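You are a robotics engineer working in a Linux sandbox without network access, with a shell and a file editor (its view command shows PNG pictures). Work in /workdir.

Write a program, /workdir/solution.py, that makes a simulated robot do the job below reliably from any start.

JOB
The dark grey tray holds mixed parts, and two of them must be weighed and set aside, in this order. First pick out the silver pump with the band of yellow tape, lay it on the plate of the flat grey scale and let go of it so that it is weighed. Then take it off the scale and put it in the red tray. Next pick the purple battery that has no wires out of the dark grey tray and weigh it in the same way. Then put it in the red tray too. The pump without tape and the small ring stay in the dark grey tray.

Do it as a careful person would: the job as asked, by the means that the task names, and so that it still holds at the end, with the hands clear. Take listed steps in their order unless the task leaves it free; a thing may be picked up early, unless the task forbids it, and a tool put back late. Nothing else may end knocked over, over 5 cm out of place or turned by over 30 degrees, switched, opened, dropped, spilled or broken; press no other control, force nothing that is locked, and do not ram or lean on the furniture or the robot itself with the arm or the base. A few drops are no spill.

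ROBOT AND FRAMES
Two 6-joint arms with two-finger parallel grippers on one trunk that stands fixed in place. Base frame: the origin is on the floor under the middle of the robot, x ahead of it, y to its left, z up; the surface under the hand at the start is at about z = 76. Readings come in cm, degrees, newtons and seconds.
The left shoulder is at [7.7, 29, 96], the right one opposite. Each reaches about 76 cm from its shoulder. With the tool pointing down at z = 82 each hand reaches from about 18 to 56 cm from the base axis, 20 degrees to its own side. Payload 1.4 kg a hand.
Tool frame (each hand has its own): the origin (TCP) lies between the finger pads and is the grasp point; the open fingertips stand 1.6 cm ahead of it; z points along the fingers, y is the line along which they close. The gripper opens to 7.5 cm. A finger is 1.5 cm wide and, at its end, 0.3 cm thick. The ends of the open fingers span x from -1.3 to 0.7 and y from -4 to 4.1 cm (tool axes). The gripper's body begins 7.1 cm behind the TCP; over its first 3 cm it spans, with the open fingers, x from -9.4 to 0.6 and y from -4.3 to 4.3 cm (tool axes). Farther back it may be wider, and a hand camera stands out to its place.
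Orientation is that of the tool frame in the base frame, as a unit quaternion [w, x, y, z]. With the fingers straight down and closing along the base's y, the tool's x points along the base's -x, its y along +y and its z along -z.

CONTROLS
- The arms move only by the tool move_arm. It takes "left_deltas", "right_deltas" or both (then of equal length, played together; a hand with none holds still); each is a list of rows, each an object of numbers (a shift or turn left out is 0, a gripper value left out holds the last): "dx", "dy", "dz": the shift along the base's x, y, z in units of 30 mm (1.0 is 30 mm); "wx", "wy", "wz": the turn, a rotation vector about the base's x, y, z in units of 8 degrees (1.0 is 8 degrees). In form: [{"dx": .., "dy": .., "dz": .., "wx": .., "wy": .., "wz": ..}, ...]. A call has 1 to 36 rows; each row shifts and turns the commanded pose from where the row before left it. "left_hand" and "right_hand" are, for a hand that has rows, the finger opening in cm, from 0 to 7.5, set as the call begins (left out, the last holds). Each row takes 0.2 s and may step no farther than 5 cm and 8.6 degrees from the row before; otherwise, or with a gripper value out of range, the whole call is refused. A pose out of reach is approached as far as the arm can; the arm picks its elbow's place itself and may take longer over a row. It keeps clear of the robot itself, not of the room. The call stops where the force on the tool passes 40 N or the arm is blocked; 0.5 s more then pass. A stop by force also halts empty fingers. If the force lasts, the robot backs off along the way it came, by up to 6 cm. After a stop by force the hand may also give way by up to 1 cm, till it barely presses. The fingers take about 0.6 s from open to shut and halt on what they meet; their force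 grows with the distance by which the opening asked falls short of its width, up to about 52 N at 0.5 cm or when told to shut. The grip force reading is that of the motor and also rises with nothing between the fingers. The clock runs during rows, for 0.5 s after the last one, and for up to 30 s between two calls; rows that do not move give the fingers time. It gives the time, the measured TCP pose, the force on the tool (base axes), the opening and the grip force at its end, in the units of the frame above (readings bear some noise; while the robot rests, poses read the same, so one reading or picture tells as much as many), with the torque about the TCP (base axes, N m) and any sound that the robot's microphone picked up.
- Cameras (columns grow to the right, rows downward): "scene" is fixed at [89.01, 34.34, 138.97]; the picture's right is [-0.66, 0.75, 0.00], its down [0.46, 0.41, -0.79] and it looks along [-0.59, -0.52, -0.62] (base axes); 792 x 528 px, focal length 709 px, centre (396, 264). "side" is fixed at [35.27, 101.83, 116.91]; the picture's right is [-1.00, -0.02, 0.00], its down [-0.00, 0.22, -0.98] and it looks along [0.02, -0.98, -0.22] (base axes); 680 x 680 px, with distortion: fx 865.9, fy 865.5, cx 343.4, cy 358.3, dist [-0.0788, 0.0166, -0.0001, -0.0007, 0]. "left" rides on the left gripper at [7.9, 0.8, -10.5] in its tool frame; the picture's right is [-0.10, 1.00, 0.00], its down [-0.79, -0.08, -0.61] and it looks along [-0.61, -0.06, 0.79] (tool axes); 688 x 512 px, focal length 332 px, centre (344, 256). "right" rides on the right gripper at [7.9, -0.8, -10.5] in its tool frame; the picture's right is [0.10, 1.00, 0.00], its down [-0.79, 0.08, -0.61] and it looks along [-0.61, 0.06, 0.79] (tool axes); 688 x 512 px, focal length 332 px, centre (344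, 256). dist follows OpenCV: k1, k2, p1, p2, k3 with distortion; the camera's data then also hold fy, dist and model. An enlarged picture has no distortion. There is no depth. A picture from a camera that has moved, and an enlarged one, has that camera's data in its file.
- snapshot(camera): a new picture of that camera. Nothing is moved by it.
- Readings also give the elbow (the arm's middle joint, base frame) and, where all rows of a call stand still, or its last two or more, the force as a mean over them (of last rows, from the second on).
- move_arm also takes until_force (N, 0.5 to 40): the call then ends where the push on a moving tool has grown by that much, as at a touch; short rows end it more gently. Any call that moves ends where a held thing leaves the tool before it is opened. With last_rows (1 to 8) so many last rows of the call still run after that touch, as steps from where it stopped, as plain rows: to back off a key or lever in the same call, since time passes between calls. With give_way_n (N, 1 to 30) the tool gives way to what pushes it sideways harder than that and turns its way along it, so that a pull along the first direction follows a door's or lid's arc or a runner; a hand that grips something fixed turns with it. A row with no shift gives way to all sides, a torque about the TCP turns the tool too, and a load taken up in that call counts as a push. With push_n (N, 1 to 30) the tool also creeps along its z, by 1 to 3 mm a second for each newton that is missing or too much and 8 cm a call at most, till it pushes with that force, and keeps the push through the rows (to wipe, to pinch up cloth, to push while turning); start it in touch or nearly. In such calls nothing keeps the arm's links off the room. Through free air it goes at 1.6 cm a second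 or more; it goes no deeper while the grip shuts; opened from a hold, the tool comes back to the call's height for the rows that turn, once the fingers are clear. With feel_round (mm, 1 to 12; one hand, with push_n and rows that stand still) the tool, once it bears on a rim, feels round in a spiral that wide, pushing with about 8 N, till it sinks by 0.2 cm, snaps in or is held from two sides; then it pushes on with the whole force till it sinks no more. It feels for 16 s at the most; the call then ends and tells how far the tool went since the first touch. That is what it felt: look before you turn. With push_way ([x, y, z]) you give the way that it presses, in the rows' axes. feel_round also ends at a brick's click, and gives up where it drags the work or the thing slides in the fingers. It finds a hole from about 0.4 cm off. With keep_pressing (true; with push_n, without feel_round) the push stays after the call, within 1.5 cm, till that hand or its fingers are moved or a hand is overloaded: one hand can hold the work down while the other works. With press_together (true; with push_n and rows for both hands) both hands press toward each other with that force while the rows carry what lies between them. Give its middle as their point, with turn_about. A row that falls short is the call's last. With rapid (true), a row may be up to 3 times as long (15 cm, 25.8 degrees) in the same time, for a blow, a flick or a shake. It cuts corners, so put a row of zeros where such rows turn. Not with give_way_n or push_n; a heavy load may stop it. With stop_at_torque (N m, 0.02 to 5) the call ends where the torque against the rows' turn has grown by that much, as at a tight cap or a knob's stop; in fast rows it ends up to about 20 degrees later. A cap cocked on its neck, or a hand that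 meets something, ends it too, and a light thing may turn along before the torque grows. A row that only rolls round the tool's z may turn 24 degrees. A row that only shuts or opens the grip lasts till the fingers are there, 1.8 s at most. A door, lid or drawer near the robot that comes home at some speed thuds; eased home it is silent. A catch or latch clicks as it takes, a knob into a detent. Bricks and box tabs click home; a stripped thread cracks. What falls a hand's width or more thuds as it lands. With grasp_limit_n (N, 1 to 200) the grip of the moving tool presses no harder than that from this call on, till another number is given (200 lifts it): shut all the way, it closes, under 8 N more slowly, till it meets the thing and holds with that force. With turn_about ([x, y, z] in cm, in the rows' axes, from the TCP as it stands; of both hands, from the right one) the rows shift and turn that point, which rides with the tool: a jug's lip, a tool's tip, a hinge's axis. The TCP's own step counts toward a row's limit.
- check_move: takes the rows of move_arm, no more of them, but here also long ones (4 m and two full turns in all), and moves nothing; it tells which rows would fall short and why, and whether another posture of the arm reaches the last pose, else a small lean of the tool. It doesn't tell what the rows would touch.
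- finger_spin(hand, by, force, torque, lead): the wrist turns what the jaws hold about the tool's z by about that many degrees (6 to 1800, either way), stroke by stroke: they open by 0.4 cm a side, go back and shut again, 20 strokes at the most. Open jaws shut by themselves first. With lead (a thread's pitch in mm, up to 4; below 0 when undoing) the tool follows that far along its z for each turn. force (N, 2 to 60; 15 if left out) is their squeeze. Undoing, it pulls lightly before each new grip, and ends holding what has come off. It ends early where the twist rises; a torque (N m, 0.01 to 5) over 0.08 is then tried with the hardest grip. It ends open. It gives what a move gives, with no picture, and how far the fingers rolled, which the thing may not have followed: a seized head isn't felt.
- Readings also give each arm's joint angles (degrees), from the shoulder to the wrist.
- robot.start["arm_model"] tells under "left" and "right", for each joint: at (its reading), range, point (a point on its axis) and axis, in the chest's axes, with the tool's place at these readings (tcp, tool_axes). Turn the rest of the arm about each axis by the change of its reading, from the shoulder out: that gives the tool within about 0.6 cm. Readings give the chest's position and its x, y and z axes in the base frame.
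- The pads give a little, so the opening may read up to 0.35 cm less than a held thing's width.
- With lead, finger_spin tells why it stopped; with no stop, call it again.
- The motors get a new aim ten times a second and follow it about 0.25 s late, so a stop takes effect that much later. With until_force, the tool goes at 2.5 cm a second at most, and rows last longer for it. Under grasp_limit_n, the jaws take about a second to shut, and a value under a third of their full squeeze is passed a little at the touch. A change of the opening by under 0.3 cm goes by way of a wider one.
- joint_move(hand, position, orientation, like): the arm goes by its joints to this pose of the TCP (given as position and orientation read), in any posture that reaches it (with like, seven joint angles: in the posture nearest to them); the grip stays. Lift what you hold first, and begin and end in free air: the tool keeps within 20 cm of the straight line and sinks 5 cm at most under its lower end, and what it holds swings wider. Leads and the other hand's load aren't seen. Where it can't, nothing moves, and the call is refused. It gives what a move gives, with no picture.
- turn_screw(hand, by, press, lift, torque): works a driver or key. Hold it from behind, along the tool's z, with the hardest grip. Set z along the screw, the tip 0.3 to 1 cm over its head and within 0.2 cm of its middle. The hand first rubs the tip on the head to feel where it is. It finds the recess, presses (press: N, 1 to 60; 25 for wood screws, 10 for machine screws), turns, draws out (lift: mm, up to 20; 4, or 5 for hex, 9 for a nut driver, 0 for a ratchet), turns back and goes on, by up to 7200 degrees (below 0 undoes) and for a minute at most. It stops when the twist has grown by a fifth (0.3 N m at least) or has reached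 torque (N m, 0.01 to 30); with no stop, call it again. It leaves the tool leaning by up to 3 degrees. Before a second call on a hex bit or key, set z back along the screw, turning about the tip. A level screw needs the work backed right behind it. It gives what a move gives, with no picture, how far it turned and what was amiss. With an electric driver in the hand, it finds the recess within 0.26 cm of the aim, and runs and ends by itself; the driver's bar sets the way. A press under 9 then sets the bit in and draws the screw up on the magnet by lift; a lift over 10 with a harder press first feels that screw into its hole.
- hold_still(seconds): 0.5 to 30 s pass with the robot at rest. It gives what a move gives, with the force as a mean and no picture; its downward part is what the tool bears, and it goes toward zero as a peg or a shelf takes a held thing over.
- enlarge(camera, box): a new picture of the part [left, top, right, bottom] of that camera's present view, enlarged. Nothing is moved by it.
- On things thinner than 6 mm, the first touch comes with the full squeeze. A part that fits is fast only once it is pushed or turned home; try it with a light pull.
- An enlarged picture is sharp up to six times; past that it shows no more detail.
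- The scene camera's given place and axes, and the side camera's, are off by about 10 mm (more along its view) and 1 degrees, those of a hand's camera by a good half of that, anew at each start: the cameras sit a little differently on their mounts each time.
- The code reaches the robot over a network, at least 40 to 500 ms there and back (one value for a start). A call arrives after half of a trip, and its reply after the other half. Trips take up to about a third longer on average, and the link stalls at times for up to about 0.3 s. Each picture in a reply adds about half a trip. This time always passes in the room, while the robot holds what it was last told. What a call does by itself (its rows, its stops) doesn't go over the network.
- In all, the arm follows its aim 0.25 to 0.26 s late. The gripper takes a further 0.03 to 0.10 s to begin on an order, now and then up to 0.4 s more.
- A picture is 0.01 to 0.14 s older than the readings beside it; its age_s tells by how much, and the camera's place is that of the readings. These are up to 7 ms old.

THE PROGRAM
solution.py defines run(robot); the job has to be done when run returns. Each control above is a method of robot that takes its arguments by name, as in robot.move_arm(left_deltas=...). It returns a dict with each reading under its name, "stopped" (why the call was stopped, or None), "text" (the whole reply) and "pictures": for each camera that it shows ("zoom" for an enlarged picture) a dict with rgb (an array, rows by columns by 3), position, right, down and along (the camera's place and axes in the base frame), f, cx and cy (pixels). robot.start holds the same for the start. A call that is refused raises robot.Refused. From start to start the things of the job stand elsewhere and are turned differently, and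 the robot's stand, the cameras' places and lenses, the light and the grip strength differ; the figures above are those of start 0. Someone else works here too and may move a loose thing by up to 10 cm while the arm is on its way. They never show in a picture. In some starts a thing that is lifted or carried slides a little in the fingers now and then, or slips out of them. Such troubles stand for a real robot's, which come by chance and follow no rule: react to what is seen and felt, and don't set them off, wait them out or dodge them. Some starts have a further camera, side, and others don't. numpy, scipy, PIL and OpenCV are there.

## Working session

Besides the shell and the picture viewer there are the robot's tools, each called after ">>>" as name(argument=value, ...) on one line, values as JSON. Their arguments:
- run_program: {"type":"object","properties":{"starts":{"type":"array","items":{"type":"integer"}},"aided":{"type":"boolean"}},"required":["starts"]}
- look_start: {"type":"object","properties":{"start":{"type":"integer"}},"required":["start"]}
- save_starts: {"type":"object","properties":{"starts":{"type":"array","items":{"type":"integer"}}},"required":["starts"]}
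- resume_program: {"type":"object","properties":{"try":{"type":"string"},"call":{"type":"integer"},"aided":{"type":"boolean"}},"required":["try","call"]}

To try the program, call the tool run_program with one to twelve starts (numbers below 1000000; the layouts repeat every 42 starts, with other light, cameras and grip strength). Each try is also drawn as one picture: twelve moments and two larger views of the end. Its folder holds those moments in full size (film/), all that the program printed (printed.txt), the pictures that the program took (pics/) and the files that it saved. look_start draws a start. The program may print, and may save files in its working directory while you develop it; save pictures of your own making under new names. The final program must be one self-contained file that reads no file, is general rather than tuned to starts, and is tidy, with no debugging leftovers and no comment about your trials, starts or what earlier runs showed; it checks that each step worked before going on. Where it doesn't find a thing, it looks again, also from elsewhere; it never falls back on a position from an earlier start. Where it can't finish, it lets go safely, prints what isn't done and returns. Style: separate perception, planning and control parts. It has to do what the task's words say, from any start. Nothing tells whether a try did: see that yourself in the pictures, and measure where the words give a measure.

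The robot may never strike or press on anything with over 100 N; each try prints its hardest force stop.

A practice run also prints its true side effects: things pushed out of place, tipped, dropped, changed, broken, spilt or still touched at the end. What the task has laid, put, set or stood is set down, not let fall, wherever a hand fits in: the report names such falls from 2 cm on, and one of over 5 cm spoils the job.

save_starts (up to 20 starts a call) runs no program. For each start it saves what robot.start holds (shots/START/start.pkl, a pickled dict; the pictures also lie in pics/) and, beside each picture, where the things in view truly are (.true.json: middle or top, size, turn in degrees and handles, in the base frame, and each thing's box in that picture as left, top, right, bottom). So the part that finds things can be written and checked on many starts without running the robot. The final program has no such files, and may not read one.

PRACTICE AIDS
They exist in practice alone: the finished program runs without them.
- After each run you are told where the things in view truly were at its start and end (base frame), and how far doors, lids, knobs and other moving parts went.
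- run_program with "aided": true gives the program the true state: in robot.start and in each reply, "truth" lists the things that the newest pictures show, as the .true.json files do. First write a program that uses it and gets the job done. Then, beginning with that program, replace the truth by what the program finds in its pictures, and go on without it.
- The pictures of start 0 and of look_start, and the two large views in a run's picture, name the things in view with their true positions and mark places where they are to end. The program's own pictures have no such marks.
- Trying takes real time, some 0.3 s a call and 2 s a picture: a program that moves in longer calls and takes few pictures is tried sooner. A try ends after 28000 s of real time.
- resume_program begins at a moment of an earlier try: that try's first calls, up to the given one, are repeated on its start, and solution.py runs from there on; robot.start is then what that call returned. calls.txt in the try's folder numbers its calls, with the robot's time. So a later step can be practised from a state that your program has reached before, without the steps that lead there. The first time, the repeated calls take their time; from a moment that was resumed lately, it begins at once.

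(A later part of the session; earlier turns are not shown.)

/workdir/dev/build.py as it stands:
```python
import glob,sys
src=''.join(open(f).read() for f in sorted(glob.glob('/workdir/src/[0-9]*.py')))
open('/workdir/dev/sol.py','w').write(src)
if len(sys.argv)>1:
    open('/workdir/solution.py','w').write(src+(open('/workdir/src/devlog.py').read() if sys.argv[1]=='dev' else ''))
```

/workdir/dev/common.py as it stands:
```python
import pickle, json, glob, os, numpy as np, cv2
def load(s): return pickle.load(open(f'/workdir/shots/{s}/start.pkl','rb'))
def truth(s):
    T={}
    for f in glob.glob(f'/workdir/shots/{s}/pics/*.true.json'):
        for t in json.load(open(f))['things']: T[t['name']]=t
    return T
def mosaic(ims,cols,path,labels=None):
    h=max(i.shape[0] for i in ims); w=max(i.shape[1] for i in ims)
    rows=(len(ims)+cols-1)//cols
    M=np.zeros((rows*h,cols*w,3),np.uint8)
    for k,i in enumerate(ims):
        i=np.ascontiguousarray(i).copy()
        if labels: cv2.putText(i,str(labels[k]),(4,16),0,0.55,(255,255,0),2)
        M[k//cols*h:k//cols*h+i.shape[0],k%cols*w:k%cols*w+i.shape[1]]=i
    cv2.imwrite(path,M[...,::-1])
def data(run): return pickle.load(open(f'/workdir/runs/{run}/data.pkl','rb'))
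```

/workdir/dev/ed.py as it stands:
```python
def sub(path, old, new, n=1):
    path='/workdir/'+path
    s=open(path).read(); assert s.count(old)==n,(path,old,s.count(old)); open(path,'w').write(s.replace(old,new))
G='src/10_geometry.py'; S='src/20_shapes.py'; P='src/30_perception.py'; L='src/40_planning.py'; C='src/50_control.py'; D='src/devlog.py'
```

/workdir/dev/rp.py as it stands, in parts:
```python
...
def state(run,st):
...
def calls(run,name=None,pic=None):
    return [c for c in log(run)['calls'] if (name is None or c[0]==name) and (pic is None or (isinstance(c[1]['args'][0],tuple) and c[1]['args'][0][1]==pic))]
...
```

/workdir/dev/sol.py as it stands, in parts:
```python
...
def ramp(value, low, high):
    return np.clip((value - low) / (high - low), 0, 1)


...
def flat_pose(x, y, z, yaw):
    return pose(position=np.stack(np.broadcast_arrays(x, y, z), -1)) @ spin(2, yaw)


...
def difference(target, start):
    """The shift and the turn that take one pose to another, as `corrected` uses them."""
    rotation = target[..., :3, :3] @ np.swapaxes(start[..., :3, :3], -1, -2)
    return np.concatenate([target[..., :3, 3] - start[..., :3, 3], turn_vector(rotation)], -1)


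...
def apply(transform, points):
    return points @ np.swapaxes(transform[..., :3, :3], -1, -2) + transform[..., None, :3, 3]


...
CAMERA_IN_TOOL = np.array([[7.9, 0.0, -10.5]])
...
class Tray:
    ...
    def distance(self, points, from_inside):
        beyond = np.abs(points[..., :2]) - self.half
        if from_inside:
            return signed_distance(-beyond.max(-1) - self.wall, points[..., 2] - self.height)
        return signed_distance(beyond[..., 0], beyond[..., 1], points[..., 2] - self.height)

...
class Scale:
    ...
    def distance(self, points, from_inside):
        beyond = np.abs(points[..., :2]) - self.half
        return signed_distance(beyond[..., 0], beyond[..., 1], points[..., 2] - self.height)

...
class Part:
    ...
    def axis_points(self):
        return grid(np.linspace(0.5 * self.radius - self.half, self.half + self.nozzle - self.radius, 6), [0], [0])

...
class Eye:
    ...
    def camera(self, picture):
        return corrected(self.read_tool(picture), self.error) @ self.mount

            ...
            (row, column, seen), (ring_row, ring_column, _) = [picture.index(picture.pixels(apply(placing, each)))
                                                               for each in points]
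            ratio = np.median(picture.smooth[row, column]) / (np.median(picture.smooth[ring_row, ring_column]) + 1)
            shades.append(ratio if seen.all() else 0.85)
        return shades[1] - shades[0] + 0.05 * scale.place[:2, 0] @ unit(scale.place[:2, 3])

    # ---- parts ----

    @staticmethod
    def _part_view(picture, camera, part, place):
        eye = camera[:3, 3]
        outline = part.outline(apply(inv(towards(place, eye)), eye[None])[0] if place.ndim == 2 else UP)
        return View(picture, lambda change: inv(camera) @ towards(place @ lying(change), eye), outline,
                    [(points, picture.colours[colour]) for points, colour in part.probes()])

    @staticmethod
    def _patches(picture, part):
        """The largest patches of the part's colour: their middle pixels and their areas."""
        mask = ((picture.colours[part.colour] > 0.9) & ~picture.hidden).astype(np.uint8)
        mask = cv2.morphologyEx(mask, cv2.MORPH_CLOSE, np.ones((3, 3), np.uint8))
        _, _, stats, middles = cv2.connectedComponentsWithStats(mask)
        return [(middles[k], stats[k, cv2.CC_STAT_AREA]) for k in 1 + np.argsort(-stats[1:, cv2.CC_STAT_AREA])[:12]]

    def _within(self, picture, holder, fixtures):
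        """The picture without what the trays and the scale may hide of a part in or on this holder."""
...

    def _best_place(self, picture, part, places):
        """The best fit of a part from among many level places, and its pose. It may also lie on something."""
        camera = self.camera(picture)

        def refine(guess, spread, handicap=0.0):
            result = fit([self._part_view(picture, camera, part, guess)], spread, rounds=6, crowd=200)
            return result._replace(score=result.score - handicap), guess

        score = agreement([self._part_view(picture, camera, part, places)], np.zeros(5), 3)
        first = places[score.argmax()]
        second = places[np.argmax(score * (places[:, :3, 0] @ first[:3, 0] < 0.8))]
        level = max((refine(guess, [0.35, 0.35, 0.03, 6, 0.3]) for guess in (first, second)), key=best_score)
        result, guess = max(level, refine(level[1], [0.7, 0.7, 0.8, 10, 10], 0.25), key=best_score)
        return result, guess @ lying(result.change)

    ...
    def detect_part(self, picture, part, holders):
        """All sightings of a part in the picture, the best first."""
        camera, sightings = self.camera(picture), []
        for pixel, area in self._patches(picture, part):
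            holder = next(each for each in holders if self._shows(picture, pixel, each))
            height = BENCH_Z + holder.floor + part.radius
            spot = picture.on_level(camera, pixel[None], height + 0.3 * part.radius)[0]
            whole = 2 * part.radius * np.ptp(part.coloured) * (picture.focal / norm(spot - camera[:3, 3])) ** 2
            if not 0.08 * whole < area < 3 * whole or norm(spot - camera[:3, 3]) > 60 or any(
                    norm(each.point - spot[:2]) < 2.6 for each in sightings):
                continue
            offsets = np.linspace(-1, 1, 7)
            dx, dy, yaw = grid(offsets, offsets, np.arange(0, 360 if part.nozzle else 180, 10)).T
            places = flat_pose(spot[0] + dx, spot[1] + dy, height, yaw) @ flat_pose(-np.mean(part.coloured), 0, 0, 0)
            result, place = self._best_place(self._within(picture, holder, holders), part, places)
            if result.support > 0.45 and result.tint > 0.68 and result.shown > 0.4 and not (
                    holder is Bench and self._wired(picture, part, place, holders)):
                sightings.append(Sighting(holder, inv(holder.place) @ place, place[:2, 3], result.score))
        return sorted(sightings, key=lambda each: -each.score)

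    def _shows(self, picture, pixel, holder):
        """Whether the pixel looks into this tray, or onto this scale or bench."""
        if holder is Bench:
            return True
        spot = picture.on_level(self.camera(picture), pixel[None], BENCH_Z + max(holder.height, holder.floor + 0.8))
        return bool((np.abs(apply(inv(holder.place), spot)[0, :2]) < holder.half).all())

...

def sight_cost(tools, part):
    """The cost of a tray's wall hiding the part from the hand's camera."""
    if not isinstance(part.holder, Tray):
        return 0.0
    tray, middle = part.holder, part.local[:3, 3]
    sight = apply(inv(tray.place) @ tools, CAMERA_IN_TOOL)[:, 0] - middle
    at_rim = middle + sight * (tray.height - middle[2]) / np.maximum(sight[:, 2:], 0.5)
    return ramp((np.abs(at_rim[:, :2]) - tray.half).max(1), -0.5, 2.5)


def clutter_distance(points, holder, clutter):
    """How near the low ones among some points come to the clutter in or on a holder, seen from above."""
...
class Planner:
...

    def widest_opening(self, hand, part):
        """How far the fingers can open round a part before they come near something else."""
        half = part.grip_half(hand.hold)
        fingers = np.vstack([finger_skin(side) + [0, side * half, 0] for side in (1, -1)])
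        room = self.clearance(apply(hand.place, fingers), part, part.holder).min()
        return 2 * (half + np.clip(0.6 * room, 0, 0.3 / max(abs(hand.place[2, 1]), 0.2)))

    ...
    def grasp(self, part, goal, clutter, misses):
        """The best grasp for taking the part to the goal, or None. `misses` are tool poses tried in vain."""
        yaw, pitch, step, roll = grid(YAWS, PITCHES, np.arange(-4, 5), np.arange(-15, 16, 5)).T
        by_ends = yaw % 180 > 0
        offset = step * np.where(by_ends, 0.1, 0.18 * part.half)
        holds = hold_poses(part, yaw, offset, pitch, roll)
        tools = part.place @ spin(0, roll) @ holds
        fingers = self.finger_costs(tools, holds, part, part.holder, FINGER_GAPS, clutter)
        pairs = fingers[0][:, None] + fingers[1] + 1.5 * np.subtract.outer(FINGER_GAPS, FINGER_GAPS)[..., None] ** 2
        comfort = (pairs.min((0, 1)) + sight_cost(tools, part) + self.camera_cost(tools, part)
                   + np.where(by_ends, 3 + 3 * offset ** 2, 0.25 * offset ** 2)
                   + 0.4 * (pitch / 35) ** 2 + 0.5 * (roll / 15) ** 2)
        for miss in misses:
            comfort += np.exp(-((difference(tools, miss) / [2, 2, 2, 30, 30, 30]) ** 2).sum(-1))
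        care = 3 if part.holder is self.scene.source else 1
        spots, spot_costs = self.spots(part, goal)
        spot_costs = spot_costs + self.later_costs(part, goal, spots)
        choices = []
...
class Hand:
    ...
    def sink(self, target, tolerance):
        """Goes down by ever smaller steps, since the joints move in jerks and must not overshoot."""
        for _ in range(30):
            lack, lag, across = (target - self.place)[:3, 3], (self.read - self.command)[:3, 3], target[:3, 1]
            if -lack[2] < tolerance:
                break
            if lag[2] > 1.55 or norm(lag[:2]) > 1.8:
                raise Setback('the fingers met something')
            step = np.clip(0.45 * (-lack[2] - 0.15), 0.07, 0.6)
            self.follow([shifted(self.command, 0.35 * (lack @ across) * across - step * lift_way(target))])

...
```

View /tmp/a.png

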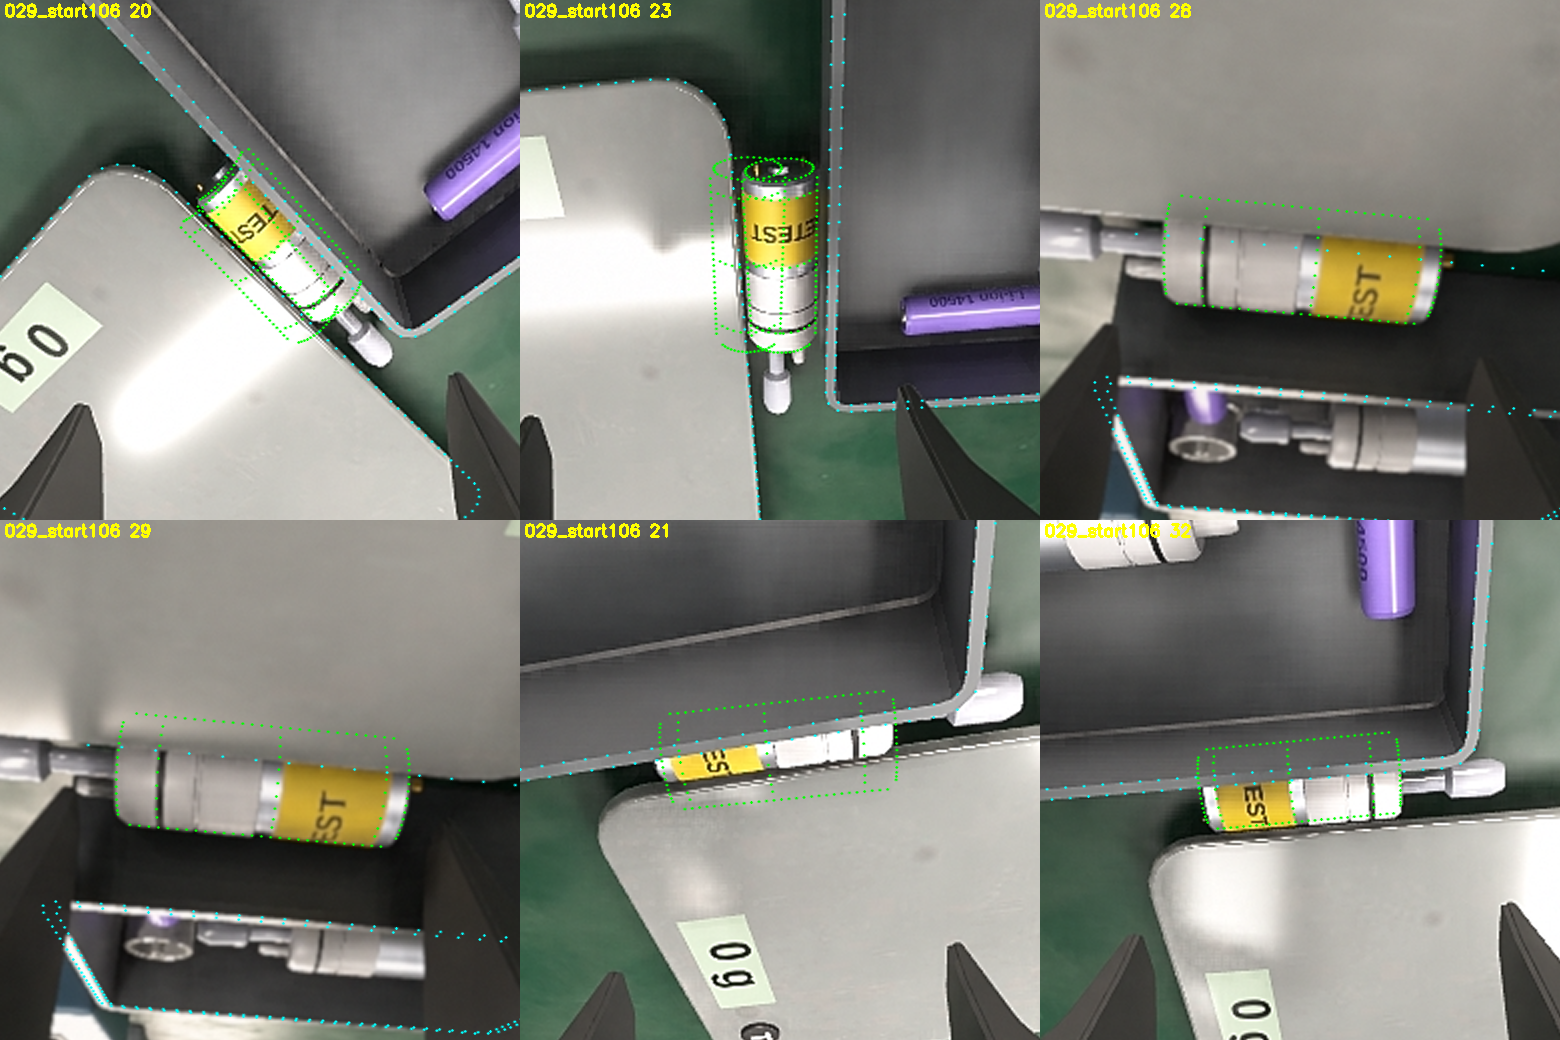

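```bash
cd /workdir/dev; python3 - <<'E'
from ed import *
sub(L,'''def sight_cost(tools, part):
    """The cost of a tray's wall hiding the part from the hand's camera."""
    if not isinstance(part.holder, Tray):
        return 0.0
    tray, middle = part.holder, part.local[:3, 3]
    sight = apply(inv(tray.place) @ tools, CAMERA_IN_TOOL)[:, 0] - middle
    at_rim = middle + sight * (tray.height - middle[2]) / np.maximum(sight[:, 2:], 0.5)
    return ramp((np.abs(at_rim[:, :2]) - tray.half).max(1), -0.5, 2.5)


''','')
sub(L,'''    def widest_opening(self, hand, part):''','''    def sight_cost(self, tools, part):
        """The cost of a tray's wall hiding the part from the hand's camera."""
        cost = 0.0
        for tray in (self.scene.source, self.scene.target):
            middle = (inv(tray.place) @ part.place)[:3, 3]
            sight = apply(inv(tray.place) @ tools, CAMERA_IN_TOOL)[:, 0] - middle
            at_rim = middle + sight * (tray.height - middle[2]) / np.maximum(sight[:, 2:], 0.5)
            outside = (np.abs(at_rim[:, :2]) - tray.half).max(1)
            cost = cost + (ramp(outside, -0.5, 2.5) if tray is part.holder else 2 * ramp(-outside, -1, 0.5))
        return cost

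    def widest_opening(self, hand, part):''')
sub(L,"+ sight_cost(tools, part)","+ self.sight_cost(tools, part)",2)
sub(C,'''            if -lack[2] < tolerance:
                break
            if lag[2] > 1.55 or norm(lag[:2]) > 1.8:
''','''            is_blocked = lag[2] > 1.55 or norm(lag[:2]) > 1.8
            if -lack[2] < tolerance + 0.25 * is_blocked:
                break
            if is_blocked:
''')
sub(P,"def _best_place(self, picture, part, places):","def _best_place(self, picture, part, places, doubts=0.0):")
sub(P,"np.zeros(5), 3)\n        first =","np.zeros(5), 3) - doubts\n        first =")
sub(P,"""            result, place = self._best_place(self._within(picture, holder, holders), part, places)
""","""            doubts = 0.3 * self._overlap(part, places, holders) if holder is Bench else 0.0
            result, place = self._best_place(self._within(picture, holder, holders), part, places, doubts)
""")
sub(P,'''    def _shows(self, picture, pixel, holder):''','''    @staticmethod
    def _overlap(part, places, holders):
        """How far a part at each of these places on the bench would reach into a tray or the scale (0 to 1)."""
        room = [each.distance(apply(inv(each.place) @ places, part.axis_points()), False).min(1)
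                for each in holders if each is not Bench]
        return 1 - ramp(np.min(room, 0) / part.radius, 0, 0.7)

    def _shows(self, picture, pixel, holder):''')
E
python3 build.py; cat > dp.py <<'E'
from rp import *
import sys
for run in sys.argv[1:]:
    for c in calls(run,'detect_part'):
        e,a=state(run,c[1]); P,part,H=a
        t=c[4]['yellow-taped pump' if part.nozzle else 'bare battery cell']
        if t['centre'][2]-76-part.radius>0.15: continue
        r=e.detect_part(*a); T=flat_pose(*t['centre'],t['yaw'])@flat_pose(-1.42 if part.nozzle else 0,0,0,0)
        print(run,P.k,part.name[:5],[(x.holder.name[:5],difference(x.holder.place@x.local,T)[[0,1,2,5]].round(1).tolist()) for x in r])
E
python3 dp.py 029_start106 029_start88 029_start84 029_start87 029_start93 029_start94
```

```text
029_start106 20 taped []
029_start106 22 taped []
029_start106 23 taped [('bench', [-0.0, -0.1, 0.0, 3.0])]
029_start106 30 taped []
029_start106 31 taped [('bench', [0.0, -0.0, -0.0, 2.2])]
029_start106 33 taped []
029_start106 34 taped [('bench', [0.0, -0.0, -0.0, 1.9])]
029_start106 40 taped []
029_start106 41 taped [('bench', [-0.0, -0.0, -0.0, 2.5])]
029_start106 43 taped []
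029_start106 45 taped []
029_start106 47 taped []
029_start106 49 taped []
029_start88 21 taped [('bench', [0.1, -0.3, 0.0, -1.7])]
029_start88 27 taped [('bench', [-0.0, -0.0, -0.0, -0.9])]
029_start88 86 bare  [('bench', [0.1, 0.1, 0.0, 178.6])]
029_start84 36 taped [('bench', [0.2, -0.6, -0.0, -2.3])]
029_start87 47 taped [('bench', [0.2, 0.5, 0.0, -1.2])]
029_start87 48 taped [('bench', [0.3, 0.4, 0.0, 1.2])]
029_start87 92 bare  [('bench', [0.1, 0.4, 0.0, 0.1]), ('bench', [19.0, 20.4, 0.0, 87.8])]
029_start93 57 bare  [('bench', [-0.1, -0.8, 0.0, -179.4])]
029_start94 34 taped [('bench', [-0.1, -0.0, 0.0, 0.7])]
```

```bash
cd /workdir; ls; wc -l src/*.py; cat src/30_perception.py
```

```text
dev
pics
runs
shots
solution.py
src
src_v1
src_v2
src_v3
src_v4
src_v5
src_v6
start0
  125 src/10_geometry.py
  200 src/20_shapes.py
  481 src/30_perception.py
  344 src/40_planning.py
  571 src/50_control.py
  106 src/devlog.py
   31 src/droptest.py
 1858 total
# ======================================================================================================
# Perception
# ======================================================================================================

View = namedtuple('View', 'picture placing outline probes')
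Fit = namedtuple('Fit', 'change support tint shown score')
Sighting = namedtuple('Sighting', 'holder local point score')
HAND_SHARE = np.array([0, 0, 1, 1, 1, 0])
ROLLS = np.arange(-180, 180, 3.0)
ZOOM = 2.7


class Picture:
    """A hand camera's picture, with its edges and colours."""
    DIRECTIONS = 12

    def __init__(self, shot):
        self.smooth = cv2.GaussianBlur(shot['rgb'].astype(np.float32), (0, 0), 0.8)
        self.height, self.width = self.smooth.shape[:2]
        self.focal, self.centre = shot['f'], np.array([shot['cx'], shot['cy']]) - 0.5
        self.reported = pose(np.column_stack([shot['right'], shot['down'], shot['along']]), shot['position'])
        self.hidden = np.zeros((self.height, self.width), bool)
        level = 16 * np.sqrt(self.smooth + 8)
        self.gx = cv2.Sobel(level, cv2.CV_32F, 1, 0, scale=1 / 8)
        self.gy = cv2.Sobel(level, cv2.CV_32F, 0, 1, scale=1 / 8)
        xx, yy, xy = (self.gx ** 2).mean(2), (self.gy ** 2).mean(2), (self.gx * self.gy).mean(2)
        self.contrast, self.angle = np.sqrt(xx + yy), np.arctan2(2 * xy, xx - yy) / 2
        self.faint = max(1.5, 2 * float(np.median(self.contrast)))
        dx, dy = [(16 * self.contrast * part(self.angle)).astype(np.int16) for part in (np.cos, np.sin)]
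        self.edges = cv2.Canny(dx, dy, 16 * self.faint, 32 * self.faint, L2gradient=True) > 0

    def masked(self, hidden):
        """The same picture with more pixels left out."""
        other = object.__new__(Picture)
        other.__dict__ = {**self.__dict__, 'hidden': self.hidden | hidden}
        other.__dict__.pop('edge_distance', None)
        return other

    @cached_property
    def edge_distance(self):
        """For each direction, the distance from every pixel to the nearest edge of that direction."""
        maps = np.empty((self.DIRECTIONS, self.height, self.width), np.float32)
        rows, columns = np.nonzero(self.edges & ~self.hidden)
        for k in range(self.DIRECTIONS):
            alike = np.cos(2 * (self.angle[rows, columns] - k * np.pi / self.DIRECTIONS)) > np.cos(np.radians(32))
            blank = np.ones((self.height, self.width), np.uint8)
            blank[rows[alike], columns[alike]] = 0
            maps[k] = np.minimum(cv2.distanceTransform(blank, cv2.DIST_L2, 3), 999)
        return maps

    @cached_property
    def colours(self):
        """For each colour that matters, how surely each pixel has it (0 to 1)."""
        r, g, b = cv2.split(self.smooth)
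        total = r + g + b + 30
        green = ramp((g - r) / total, 0.02, 0.08) * ramp((g - b) / total, -0.06, -0.02)
        grey = (1 - green) * (1 - ramp((np.maximum(r, b) - np.minimum(r, b)) / total, 0.1, 0.16))
        maps = {'green': green, 'grey': grey, 'pale': grey * ramp(total / 3, 70, 110),
                'red': ramp((r - np.maximum(g, b)) / total, 0.1, 0.18)}
        smooth = np.uint8(~self.edges | (self.contrast < 3 * self.faint))
        maps['plain'] = maps['pale'] * ramp(cv2.distanceTransform(smooth, cv2.DIST_L2, 3), 3, 9)
        yellow = (np.minimum(r, g) - b) / (r + 30) * ((g > 0.62 * r) & (r > 0.88 * g))
        maps['yellow'], maps['faintly yellow'] = ramp(yellow, 0.2, 0.36), ramp(yellow, 0.06, 0.26)
        maps['purple'] = maps['faintly purple'] = ramp((b - g) / (b + 30), 0.07, 0.15) * ((r > g) & (b > 0.85 * r))
        maps['silver'] = ramp(total / cv2.blur(total, (121, 121)), 1.0, 1.25)
        return maps | {'not ' + name: 1 - image for name, image in maps.items()}

    def pixels(self, points):
        """Pixel places of points given in the camera's frame."""
        return self.centre + self.focal * points[..., :2] / np.maximum(points[..., 2:], 0.5)

    def on_level(self, camera, pixels, z):
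        """The points at height z that these pixels show."""
        rays = np.c_[(pixels - self.centre) / self.focal, np.ones(len(pixels))] @ camera[:3, :3].T
        return camera[:3, 3] + rays * (z - camera[2, 3]) / np.minimum(rays[:, 2:], -1e-3)

    def index(self, pixels):
        """Row, column and visibility of pixel places."""
        column = np.clip(pixels[..., 0] + 0.5, 0, self.width - 1).astype(int)
        row = np.clip(pixels[..., 1] + 0.5, 0, self.height - 1).astype(int)
        inside = (column > 1) & (column < self.width - 2) & (row > 1) & (row < self.height - 2)
        return row, column, inside & ~self.hidden[row, column]

    def cover(self, placing, lumps, margin):
        """Mask of the pixels that these convex pieces take up."""
        mask = np.zeros((self.height, self.width), np.uint8)
        for lump in lumps:
            pixels = np.clip(self.pixels(apply(placing, lump)), -4000, 4000)
            cv2.fillConvexPoly(mask, cv2.convexHull(np.rint(pixels).astype(np.int32)), 1)
        return cv2.dilate(mask, np.ones((2 * margin + 1,) * 2, np.uint8)) > 0

    def draw(self, placing, outline):
        """Pixel places and edge normals of an outline that `placing` puts into the camera's frame."""
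        here = self.pixels(apply(placing, outline[:, :3]))
        ahead = self.pixels(apply(placing, outline[:, :3] + 0.05 * outline[:, 3:])) - here
        return here, unit(ahead[..., ::-1] * [1, -1])

    def nearness(self, placing, outline, reach):
        """For each outline point, how near an edge of its direction lies (0 to 1), and whether it is in view."""
        here, normal = self.draw(placing, outline)
        row, column, seen = self.index(here)
        k = np.rint(np.arctan2(normal[..., 1], normal[..., 0]) * self.DIRECTIONS / np.pi).astype(int)
        near = 1 / (1 + (self.edge_distance[k % self.DIRECTIONS, row, column] / reach) ** 2)
        return np.where(seen, near, 0.4), seen

    def tint(self, placing, probes, unseen=0.5):
        """How well the probes' points have their colours (0 to 1)."""
        shares = [np.zeros(placing.shape[:-2])] if not probes else []
        for points, image in probes:
            row, column, seen = self.index(self.pixels(apply(placing, points)))
            weight = np.where(seen, 1, unseen)
            shares.append((weight * np.where(seen, image[row, column], 0.5)).sum(-1) / (weight.sum(-1) + 0.01))
        return np.mean(shares, 0)

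    def edge_offsets(self, here, normal, reach):
        """Signed distance along each normal to the likeliest edge, and that edge's weight."""
        steps = np.arange(-2 * reach - 1, 2 * reach + 1.01, 0.5)
        probe = np.clip(here[:, None] + steps[:, None] * normal[:, None], -9, 9999).astype(np.float32)
        gx, gy = [cv2.remap(g, probe[..., 0], probe[..., 1], cv2.INTER_CUBIC) for g in (self.gx, self.gy)]
        nx, ny = normal[:, 0, None, None], normal[:, 1, None, None]
        across = np.sqrt(((gx * nx + gy * ny) ** 2).mean(2))
        along = np.sqrt(((gy * nx - gx * ny) ** 2).mean(2))
        before, middle, after = across[:, :-2], across[:, 1:-1], across[:, 2:]
        peak = (middle > before) & (middle >= after) & (middle > self.faint) & (middle > 2 * along[:, 1:-1])
        place = steps[1:-1] + 0.25 * (after - before) / np.maximum(2 * middle - before - after, 1e-6)
        weight = peak * middle / (middle + 3 * self.faint) / (1 + (place / reach) ** 2) ** 2
        each, best = np.arange(len(here)), weight.argmax(1)
        weight = weight[each, best] * self.index(here)[2]
        return np.where(weight > 0, place[each, best], 0), weight


def agreement(views, changes, reach):
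    """How well the edges and colours agree with each of the changed poses."""
    total = 0
    for picture, placing, outline, probes in views:
        poses = placing(changes)
        total = total + picture.nearness(poses, outline, reach)[0].mean(-1) + 0.6 * picture.tint(poses, probes)
    return total / len(views)


def fit(views, spread, rounds=9, crowd=400):
    """The likeliest change of a pose, given the edges and colours in some pictures.

    In each view, placing(changes) gives the shape's poses in the camera's frame. `spread` is the size of
    change expected beforehand. An annealed random search is followed by least squares.
    """
    spread = np.asarray(spread, float)
    size, rng = len(spread), np.random.default_rng(0)

    def slopes(view, change):
        trials = change + np.vstack([np.zeros(size), 0.01 * np.diag(spread)])
        here, normal = view.picture.draw(view.placing(trials), view.outline)
        return here[0], normal[0], 100 * ((here[1:] - here[0]) * normal[0]).sum(-1).T

    def rate(changes, reach):
        return agreement(views, changes, reach) - 0.004 * ((changes / spread) ** 2).sum(-1)

    def polish(change):
        for reach in (2, 1.5, 1.2, 1, 1):
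            stiffness, pull = np.eye(size), -change / spread
            for view in views:
                here, normal, slope = slopes(view, change)
                offset, weight = view.picture.edge_offsets(here, normal, reach)
                stiffness = stiffness + 0.5 * slope.T @ (slope * weight[:, None])
                pull = pull + 0.5 * slope.T @ (offset * weight)
            change = change + spread * np.linalg.solve(stiffness, pull)
        near, seen = np.hstack([view.picture.nearness(view.placing(change), view.outline, 1.5) for view in views])
        tint = np.mean([view.picture.tint(view.placing(change), view.probes, unseen=0.01) for view in views])
        return Fit(change, (near > 0.5).sum() / max(seen.sum(), 20), tint, seen.mean(), rate(change, 1.0))

    moves = []
    for view in views:
        here, _, slope = slopes(view, np.zeros(size))
        moves.append(slope[view.picture.index(here)[2]])
    moves = np.vstack(moves)
    if len(moves) < 12:
        return Fit(np.zeros(size), 0.0, 0.0, 0.0, 0.0)
    metric = moves.T @ moves / len(moves)
    changes = spread * rng.normal(size=(3 * crowd, size)) * rng.uniform(0.3, 1.4, (3 * crowd, 1))
    for reach in np.geomspace(np.clip(0.35 * np.sqrt(np.trace(metric)), 2, 12), 1.5, rounds):
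        best = changes[np.argsort(-rate(changes, reach))[:crowd // 10]]
        shake = np.linalg.cholesky(inv(metric * size / reach ** 2 + 4 * np.eye(size)))
        steps = rng.normal(size=(crowd, size)) @ shake.T * rng.uniform(0.3, 1.8, (crowd, 1))
        changes = np.vstack([best, np.repeat(best, 10, 0) + spread * steps])
    leaders = changes[np.argsort(-rate(changes, 1.5))[:24:6]]
    return max(map(polish, leaders), key=lambda result: result.score)


def best_score(trial):
    return trial[0].score


def towards(places, eye):
    """The poses of a cylinder, rolled so that their z points to the eye."""
    x, position = places[..., :3, 0], places[..., :3, 3]
    y = unit(np.cross(eye - position, x))
    return pose(np.stack([x, y, np.cross(x, y)], -1), position)


def lying(change):
    """Transform for [x, y, z, yaw, pitch]."""
    return flat_pose(*np.moveaxis(change[..., :4], -1, 0)) @ spin(1, change[..., 4])


class Eye:
    """A hand's camera. It knows how it sits on the gripper, and how far the hand is off its readings."""

    def __init__(self, tool, picture):
        self.reported_mount = self.mount = inv(tool) @ picture.reported
        self.error = np.zeros(6)
        self.anchor = self.anchored_at = None

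    def read_tool(self, picture):
        return picture.reported @ inv(self.reported_mount)

    def camera(self, picture):
        return corrected(self.read_tool(picture), self.error) @ self.mount

    def calibrate(self, pictures):
        """Finds the camera's true place from the wide-open fingers in its pictures."""
        def placing(change):
            return inv(corrected(self.reported_mount, change))

        result = fit([View(picture, placing, finger_outline(WIDE_OPEN), []) for picture in pictures],
                     [0.5, 0.5, 0.5, 0.35, 0.35, 0.35])
        self.mount = corrected(self.reported_mount, result.change)
        return result.support > 0.7

    def past_gripper(self, picture, opening):
        return picture.masked(picture.cover(inv(self.mount), gripper_lumps(opening), 3))

    # ---- trays and scale ----

    def _fit_fixture(self, picture, fixture, guess, looseness):
        """Fits the hand's error in height and tilt together with the fixture's place and heading."""
        tool = self.read_tool(picture)
        distance, angle = apart(tool, self.anchored_at) if self.anchor else (99, 99)
        sag, tilt = min(0.55, 0.12 + 0.02 * distance + 0.004 * angle), min(2.5, 0.4 + 0.05 * distance + 0.02 * angle)
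        spread = np.hypot([sag, sag, sag, tilt, tilt, tilt], np.array([1, 1, 0, 0, 0, 3]) * looseness)
        eye = (inv(guess) @ self.camera(picture))[:3, 3]

        def placing(change):
            camera = corrected(tool, self.error + change * HAND_SHARE) @ self.mount
            return inv(camera) @ corrected(guess, change * (1 - HAND_SHARE))

        probes = [(points, picture.colours[colour]) for points, colour in fixture.probes(eye)]
        result = fit([View(picture, placing, fixture.outline(eye), probes)], spread)
        face = [(fixture.face, picture.colours[fixture.finish])]
        return result._replace(tint=picture.tint(placing(result.change), face, unseen=0.01))

    def _accept(self, picture, fixture, guess, result):
        self.error = self.error + result.change * HAND_SHARE
        self.anchor, self.anchored_at = fixture, self.read_tool(picture)
        fixture.place = corrected(guess, result.change * (1 - HAND_SHARE))

    def track(self, picture, fixture):
        """Finds a fixture near its known place, and corrects the hand's pose by it."""
        for looseness in (0.15, 0.9) if self.anchor is fixture else (0.9,):
            result = self._fit_fixture(picture, fixture, fixture.place, looseness)
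            if result.support > 0.62 and result.tint > 0.65 * fixture.purity and result.shown > 0.2:
                self._accept(picture, fixture, fixture.place, result)
                return True
        return False

    def detect(self, picture, fixture, strict=False):
        """Finds a fixture anywhere in the picture. Only a strict look, from near by, is to be trusted."""
        found = [(self._fit_fixture(picture, fixture, guess, 1.2), guess) for guess in self._scan(picture, fixture)]
        found = [(result, guess) for result, guess in found if result.support > 0.77 and result.shown > 0.62
                 and result.tint > fixture.purity and result.score > (0.98 if strict else 0.89)]
        if not found:
            return False
        result, guess = max(found, key=best_score)
        known = fixture.place
        self._accept(picture, fixture, guess, result)
        if isinstance(fixture, Scale):
            reverse = self._button_contrast(picture, fixture) < 0
        else:
            reverse = known is not None and known[:3, 0] @ fixture.place[:3, 0] < 0
        if reverse:
            fixture.place = fixture.place @ spin(2, 180)
        return True

    def _scan(self, picture, fixture):
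        """A few likely places for a fixture, by a coarse sweep over the bench."""
        camera = self.camera(picture)
        middles = grid(np.arange(15, 80, 1.4), np.arange(-65, 65, 1.4), [BENCH_Z])
        middles = middles[norm(middles - camera[:3, 3], axis=1) < 75]
        above = np.array([0, 0, 40.0])
        signature = [(points, picture.colours[colour]) for points, colour in fixture.signature(above)]
        core = [(grid([-3.5, 0, 3.5], [-3.5, 0, 3.5], [fixture.height]), signature[0][1])]
        filled = picture.tint(inv(camera) @ pose(position=middles), core, unseen=1)
        middles = middles[np.argsort(-filled)[:min(2000, int((filled > 0.62).sum()))]]
        if not len(middles):
            return []
        spot, yaw = grid(np.arange(len(middles)), np.arange(0, 180, 9)).T
        places = flat_pose(*middles[spot.astype(int)].T, yaw)
        poses = inv(camera) @ places
        score = (picture.nearness(poses, fixture.ring(-0.1, step=1.2), 5)[0].mean(-1)
                 + picture.tint(poses, signature, unseen=1))
        guesses = []
        while len(guesses) < 3 and score.max() > 1.15:
            guesses.append(places[score.argmax()])
            score[norm(places[:, :3, 3] - guesses[-1][:3, 3], axis=1) < 4] = 0
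        return guesses

    def _button_contrast(self, picture, scale):
        """Above 0 if the dark tare button lies at the scale's -x end; unseen, it is taken to face the robot."""
        shades = []
        for place in (scale.place, scale.place @ spin(2, 180)):
            placing = inv(self.camera(picture)) @ place
            points = [rounded_box([size, size], 0.9 * size, 0, 0.3)[:, :3] + scale.button for size in (0.65, 1.7)]
            (row, column, seen), (ring_row, ring_column, _) = [picture.index(picture.pixels(apply(placing, each)))
                                                               for each in points]
            ratio = np.median(picture.smooth[row, column]) / (np.median(picture.smooth[ring_row, ring_column]) + 1)
            shades.append(ratio if seen.all() else 0.85)
        return shades[1] - shades[0] + 0.05 * scale.place[:2, 0] @ unit(scale.place[:2, 3])

    # ---- parts ----

    @staticmethod
    def _part_view(picture, camera, part, place):
        eye = camera[:3, 3]
        outline = part.outline(apply(inv(towards(place, eye)), eye[None])[0] if place.ndim == 2 else UP)
        return View(picture, lambda change: inv(camera) @ towards(place @ lying(change), eye), outline,
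                    [(points, picture.colours[colour]) for points, colour in part.probes()])

    @staticmethod
    def _patches(picture, part):
        """The largest patches of the part's colour: their middle pixels and their areas."""
        mask = ((picture.colours[part.colour] > 0.9) & ~picture.hidden).astype(np.uint8)
        mask = cv2.morphologyEx(mask, cv2.MORPH_CLOSE, np.ones((3, 3), np.uint8))
        _, _, stats, middles = cv2.connectedComponentsWithStats(mask)
        return [(middles[k], stats[k, cv2.CC_STAT_AREA]) for k in 1 + np.argsort(-stats[1:, cv2.CC_STAT_AREA])[:12]]

    def _within(self, picture, holder, fixtures):
        """The picture without what the trays and the scale may hide of a part in or on this holder."""
        for each in fixtures:
            placing = inv(self.camera(picture)) @ each.place
            if each is holder and isinstance(each, Tray):
                picture = picture.masked(~picture.cover(placing, [each.ring(-each.wall, step=0.2)[:, :3]], 0))
            elif each is not holder and each.height > holder.floor and not isinstance(holder, Tray):
                picture = picture.masked(picture.cover(placing, [each.ring(0.1, step=0.2)[:, :3]], 2))
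        return picture

    def track_part(self, picture, part, fixtures, sure_of_height=True, may_be_hidden=False):
        """Finds a part near its known place."""
        picture, camera = self._within(picture, part.holder, fixtures), self.camera(picture)
        level = abs(part.local[2, 0]) < 0.05 and sure_of_height
        result = fit([self._part_view(picture, camera, part, part.place)],
                     [0.4, 0.4, 0.03 if level else 0.4, 5, 0.3 if level else 3])
        if result.shown < 0.25:
            return may_be_hidden
        if result.support < 0.4 or result.tint < part.purity:
            return False
        part.local = part.local @ lying(result.change)
        if level:
            part.local[2, 3] = (part.local[2, 3] + 3 * (part.holder.floor + part.radius)) / 4
        return True

    def _best_place(self, picture, part, places, doubts=0.0):
        """The best fit of a part from among many level places, and its pose. It may also lie on something."""
        camera = self.camera(picture)

        def refine(guess, spread, handicap=0.0):
            result = fit([self._part_view(picture, camera, part, guess)], spread, rounds=6, crowd=200)
            return result._replace(score=result.score - handicap), guess

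        score = agreement([self._part_view(picture, camera, part, places)], np.zeros(5), 3) - doubts
        first = places[score.argmax()]
        second = places[np.argmax(score * (places[:, :3, 0] @ first[:3, 0] < 0.8))]
        level = max((refine(guess, [0.35, 0.35, 0.03, 6, 0.3]) for guess in (first, second)), key=best_score)
        result, guess = max(level, refine(level[1], [0.7, 0.7, 0.8, 10, 10], 0.25), key=best_score)
        return result, guess @ lying(result.change)

    def sweep(self, picture, part, tray, others):
        """Finds a part that has no colour of its own anywhere in a tray, among other parts that are known."""
        picture = self._within(picture, tray, [tray])
        for other in (each for each in others if each.holder is tray):
            picture = picture.masked(picture.cover(inv(self.camera(picture)) @ other.place, other.lumps(), 0))
        x, y, yaw = grid(np.arange(-4.4, 4.5, 0.4), np.arange(-4.4, 4.5, 0.4), np.arange(0, 360, 9)).T
        places = flat_pose(x, y, tray.floor + part.radius, yaw)
        inside = (np.abs(apply(places, part.axis_points())[..., :2]) < tray.half - 0.6).all((1, 2))
        result, place = self._best_place(picture, part, tray.place @ places[inside])
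        if result.score < 0.88 or result.shown < 0.6:
            return False
        part.holder, part.local = tray, inv(tray.place) @ place
        return True

    def box_round(self, picture, part):
        """The part of the picture to enlarge for a close look at a part."""
        middle = picture.pixels(apply(inv(self.camera(picture)) @ part.place, part.axis_points())).mean(0)
        size = np.array([picture.width, picture.height])
        corner = np.clip(middle - size / 2 / ZOOM, 0, size - size / ZOOM)
        return [int(value) for value in (*corner, *(corner + size / ZOOM))]

    def roll_scores(self, picture, pump):
        """How well a close picture agrees with each of the ROLLS of a pump, by its spouts and terminals."""
        camera = self.camera(picture)
        result = fit([self._part_view(picture, camera, pump, pump.place)], [0.3, 0.3, 0.3, 3, 1])
        place, body = inv(camera) @ pump.place @ lying(result.change), pump.lumps()[:1]
        slack = grid(np.linspace(-0.2, 0.2, 9), np.linspace(-0.2, 0.2, 9), [0])
        rolled, beside = shifted(place @ spin(0, ROLLS)[:, None], slack), picture.masked(picture.cover(place, body, 0))
        terminals = picture.tint(rolled, [(pump.terminals, cv2.blur(picture.colours['faintly yellow'], (3, 3)))])
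        spouts = []
        for y, z, radius, stretch in pump.spouts:
            sides = np.vstack([trace(grid(stretch, [side], [0]), 0.12) for side in (-radius, radius)])
            spouts.append(beside.nearness(towards(rolled @ flat_pose(0, y, z, 0), np.zeros(3)), sides, 1.5)[0].mean(-1))
        return sum((score - (slack ** 2).sum(1)).max(1) for score in (terminals, np.mean(spouts, 0)))

    def detect_part(self, picture, part, holders):
        """All sightings of a part in the picture, the best first."""
        camera, sightings = self.camera(picture), []
        for pixel, area in self._patches(picture, part):
            holder = next(each for each in holders if self._shows(picture, pixel, each))
            height = BENCH_Z + holder.floor + part.radius
            spot = picture.on_level(camera, pixel[None], height + 0.3 * part.radius)[0]
            whole = 2 * part.radius * np.ptp(part.coloured) * (picture.focal / norm(spot - camera[:3, 3])) ** 2
            if not 0.08 * whole < area < 3 * whole or norm(spot - camera[:3, 3]) > 60 or any(
                    norm(each.point - spot[:2]) < 2.6 for each in sightings):
                continue
            offsets = np.linspace(-1, 1, 7)
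            dx, dy, yaw = grid(offsets, offsets, np.arange(0, 360 if part.nozzle else 180, 10)).T
            places = flat_pose(spot[0] + dx, spot[1] + dy, height, yaw) @ flat_pose(-np.mean(part.coloured), 0, 0, 0)
            doubts = 0.3 * self._overlap(part, places, holders) if holder is Bench else 0.0
            result, place = self._best_place(self._within(picture, holder, holders), part, places, doubts)
            if result.support > 0.45 and result.tint > 0.68 and result.shown > 0.4 and not (
                    holder is Bench and self._wired(picture, part, place, holders)):
                sightings.append(Sighting(holder, inv(holder.place) @ place, place[:2, 3], result.score))
        return sorted(sightings, key=lambda each: -each.score)

    @staticmethod
    def _overlap(part, places, holders):
        """How far a part at each of these places on the bench would reach into a tray or the scale (0 to 1)."""
        room = [each.distance(apply(inv(each.place) @ places, part.axis_points()), False).min(1)
                for each in holders if each is not Bench]
        return 1 - ramp(np.min(room, 0) / part.radius, 0, 0.7)

    def _shows(self, picture, pixel, holder):
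        """Whether the pixel looks into this tray, or onto this scale or bench."""
        if holder is Bench:
            return True
        spot = picture.on_level(self.camera(picture), pixel[None], BENCH_Z + max(holder.height, holder.floor + 0.8))
        return bool((np.abs(apply(inv(holder.place), spot)[0, :2]) < holder.half).all())

    def _wired(self, picture, part, place, holders):
        """Whether a red lead starts at one of the part's ends."""
        camera = self.camera(picture)
        r, g, b = cv2.split(picture.smooth)
        lead = (r - np.maximum(g, b) > 0.12 * r + 6) & ~picture.hidden
        for tray in holders:
            if isinstance(tray, Tray):
                box = np.vstack([tray.ring(0.7, z)[:, :3] for z in (0, tray.height)])
                lead &= ~picture.cover(inv(camera) @ tray.place, [box], 2)
        ends = [part.skin([side * part.half, side * (part.half + 2)], np.arange(0, 360, 45), 0.2) for side in (1, -1)]
        pixels_per_cm = picture.focal / norm(place[:3, 3] - camera[:3, 3])
        return not part.nozzle and (lead & picture.cover(inv(camera) @ place, ends, 1)).sum() > 0.04 * pixels_per_cm ** 2

    def held_part(self, picture, part, hold):
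        """The tool's pose in the frame of the part that it holds; unchanged if the part can't be made out."""
        place = inv(hold)
        view = self._part_view(picture, self.mount, part, place)
        near, far = fit([view], [0.5, 0.06, 0.25, 1, 5]), fit([view], [1.2, 0.06, 0.6, 1, 16])
        result = far if far.score > near.score + 0.08 else near
        return inv(place @ lying(result.change)) if result.support > 0.5 and result.tint > 0.5 else hold

    def clutter(self, picture, part):
        """Points that cover whatever else lies round a part, in its holder's frame."""
        camera, holder = self.camera(picture), part.holder
        free = picture.hidden | picture.cover(inv(camera) @ part.place, part.lumps(), 5)
        for z in (holder.floor, holder.height) if isinstance(holder, Tray) else ():
            free |= ~picture.cover(inv(camera) @ holder.place, [holder.ring(-holder.wall - 0.35, z)[:, :3]], 0)
        edges = picture.edges & (picture.contrast > 5 * picture.faint) & ~free
        pixels_per_cm = picture.focal / norm(part.place[:3, 3] - camera[:3, 3])
        disc = cv2.getStructuringElement(cv2.MORPH_ELLIPSE, (int(1.8 * pixels_per_cm) | 1,) * 2)
        _, blobs, stats, _ = cv2.connectedComponentsWithStats(cv2.morphologyEx(np.uint8(edges), cv2.MORPH_CLOSE, disc))
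        rows, columns = np.nonzero((blobs > 0) & (stats[blobs, cv2.CC_STAT_AREA] > 0.5 * pixels_per_cm ** 2) & ~free)
        points = picture.on_level(camera, np.c_[columns, rows], BENCH_Z + holder.floor + 1.2)
        points = apply(inv(holder.place), points[norm(points - part.place[:3, 3], axis=1) < 8])
        return points[:0 if isinstance(holder, Scale) else None, :2]
```

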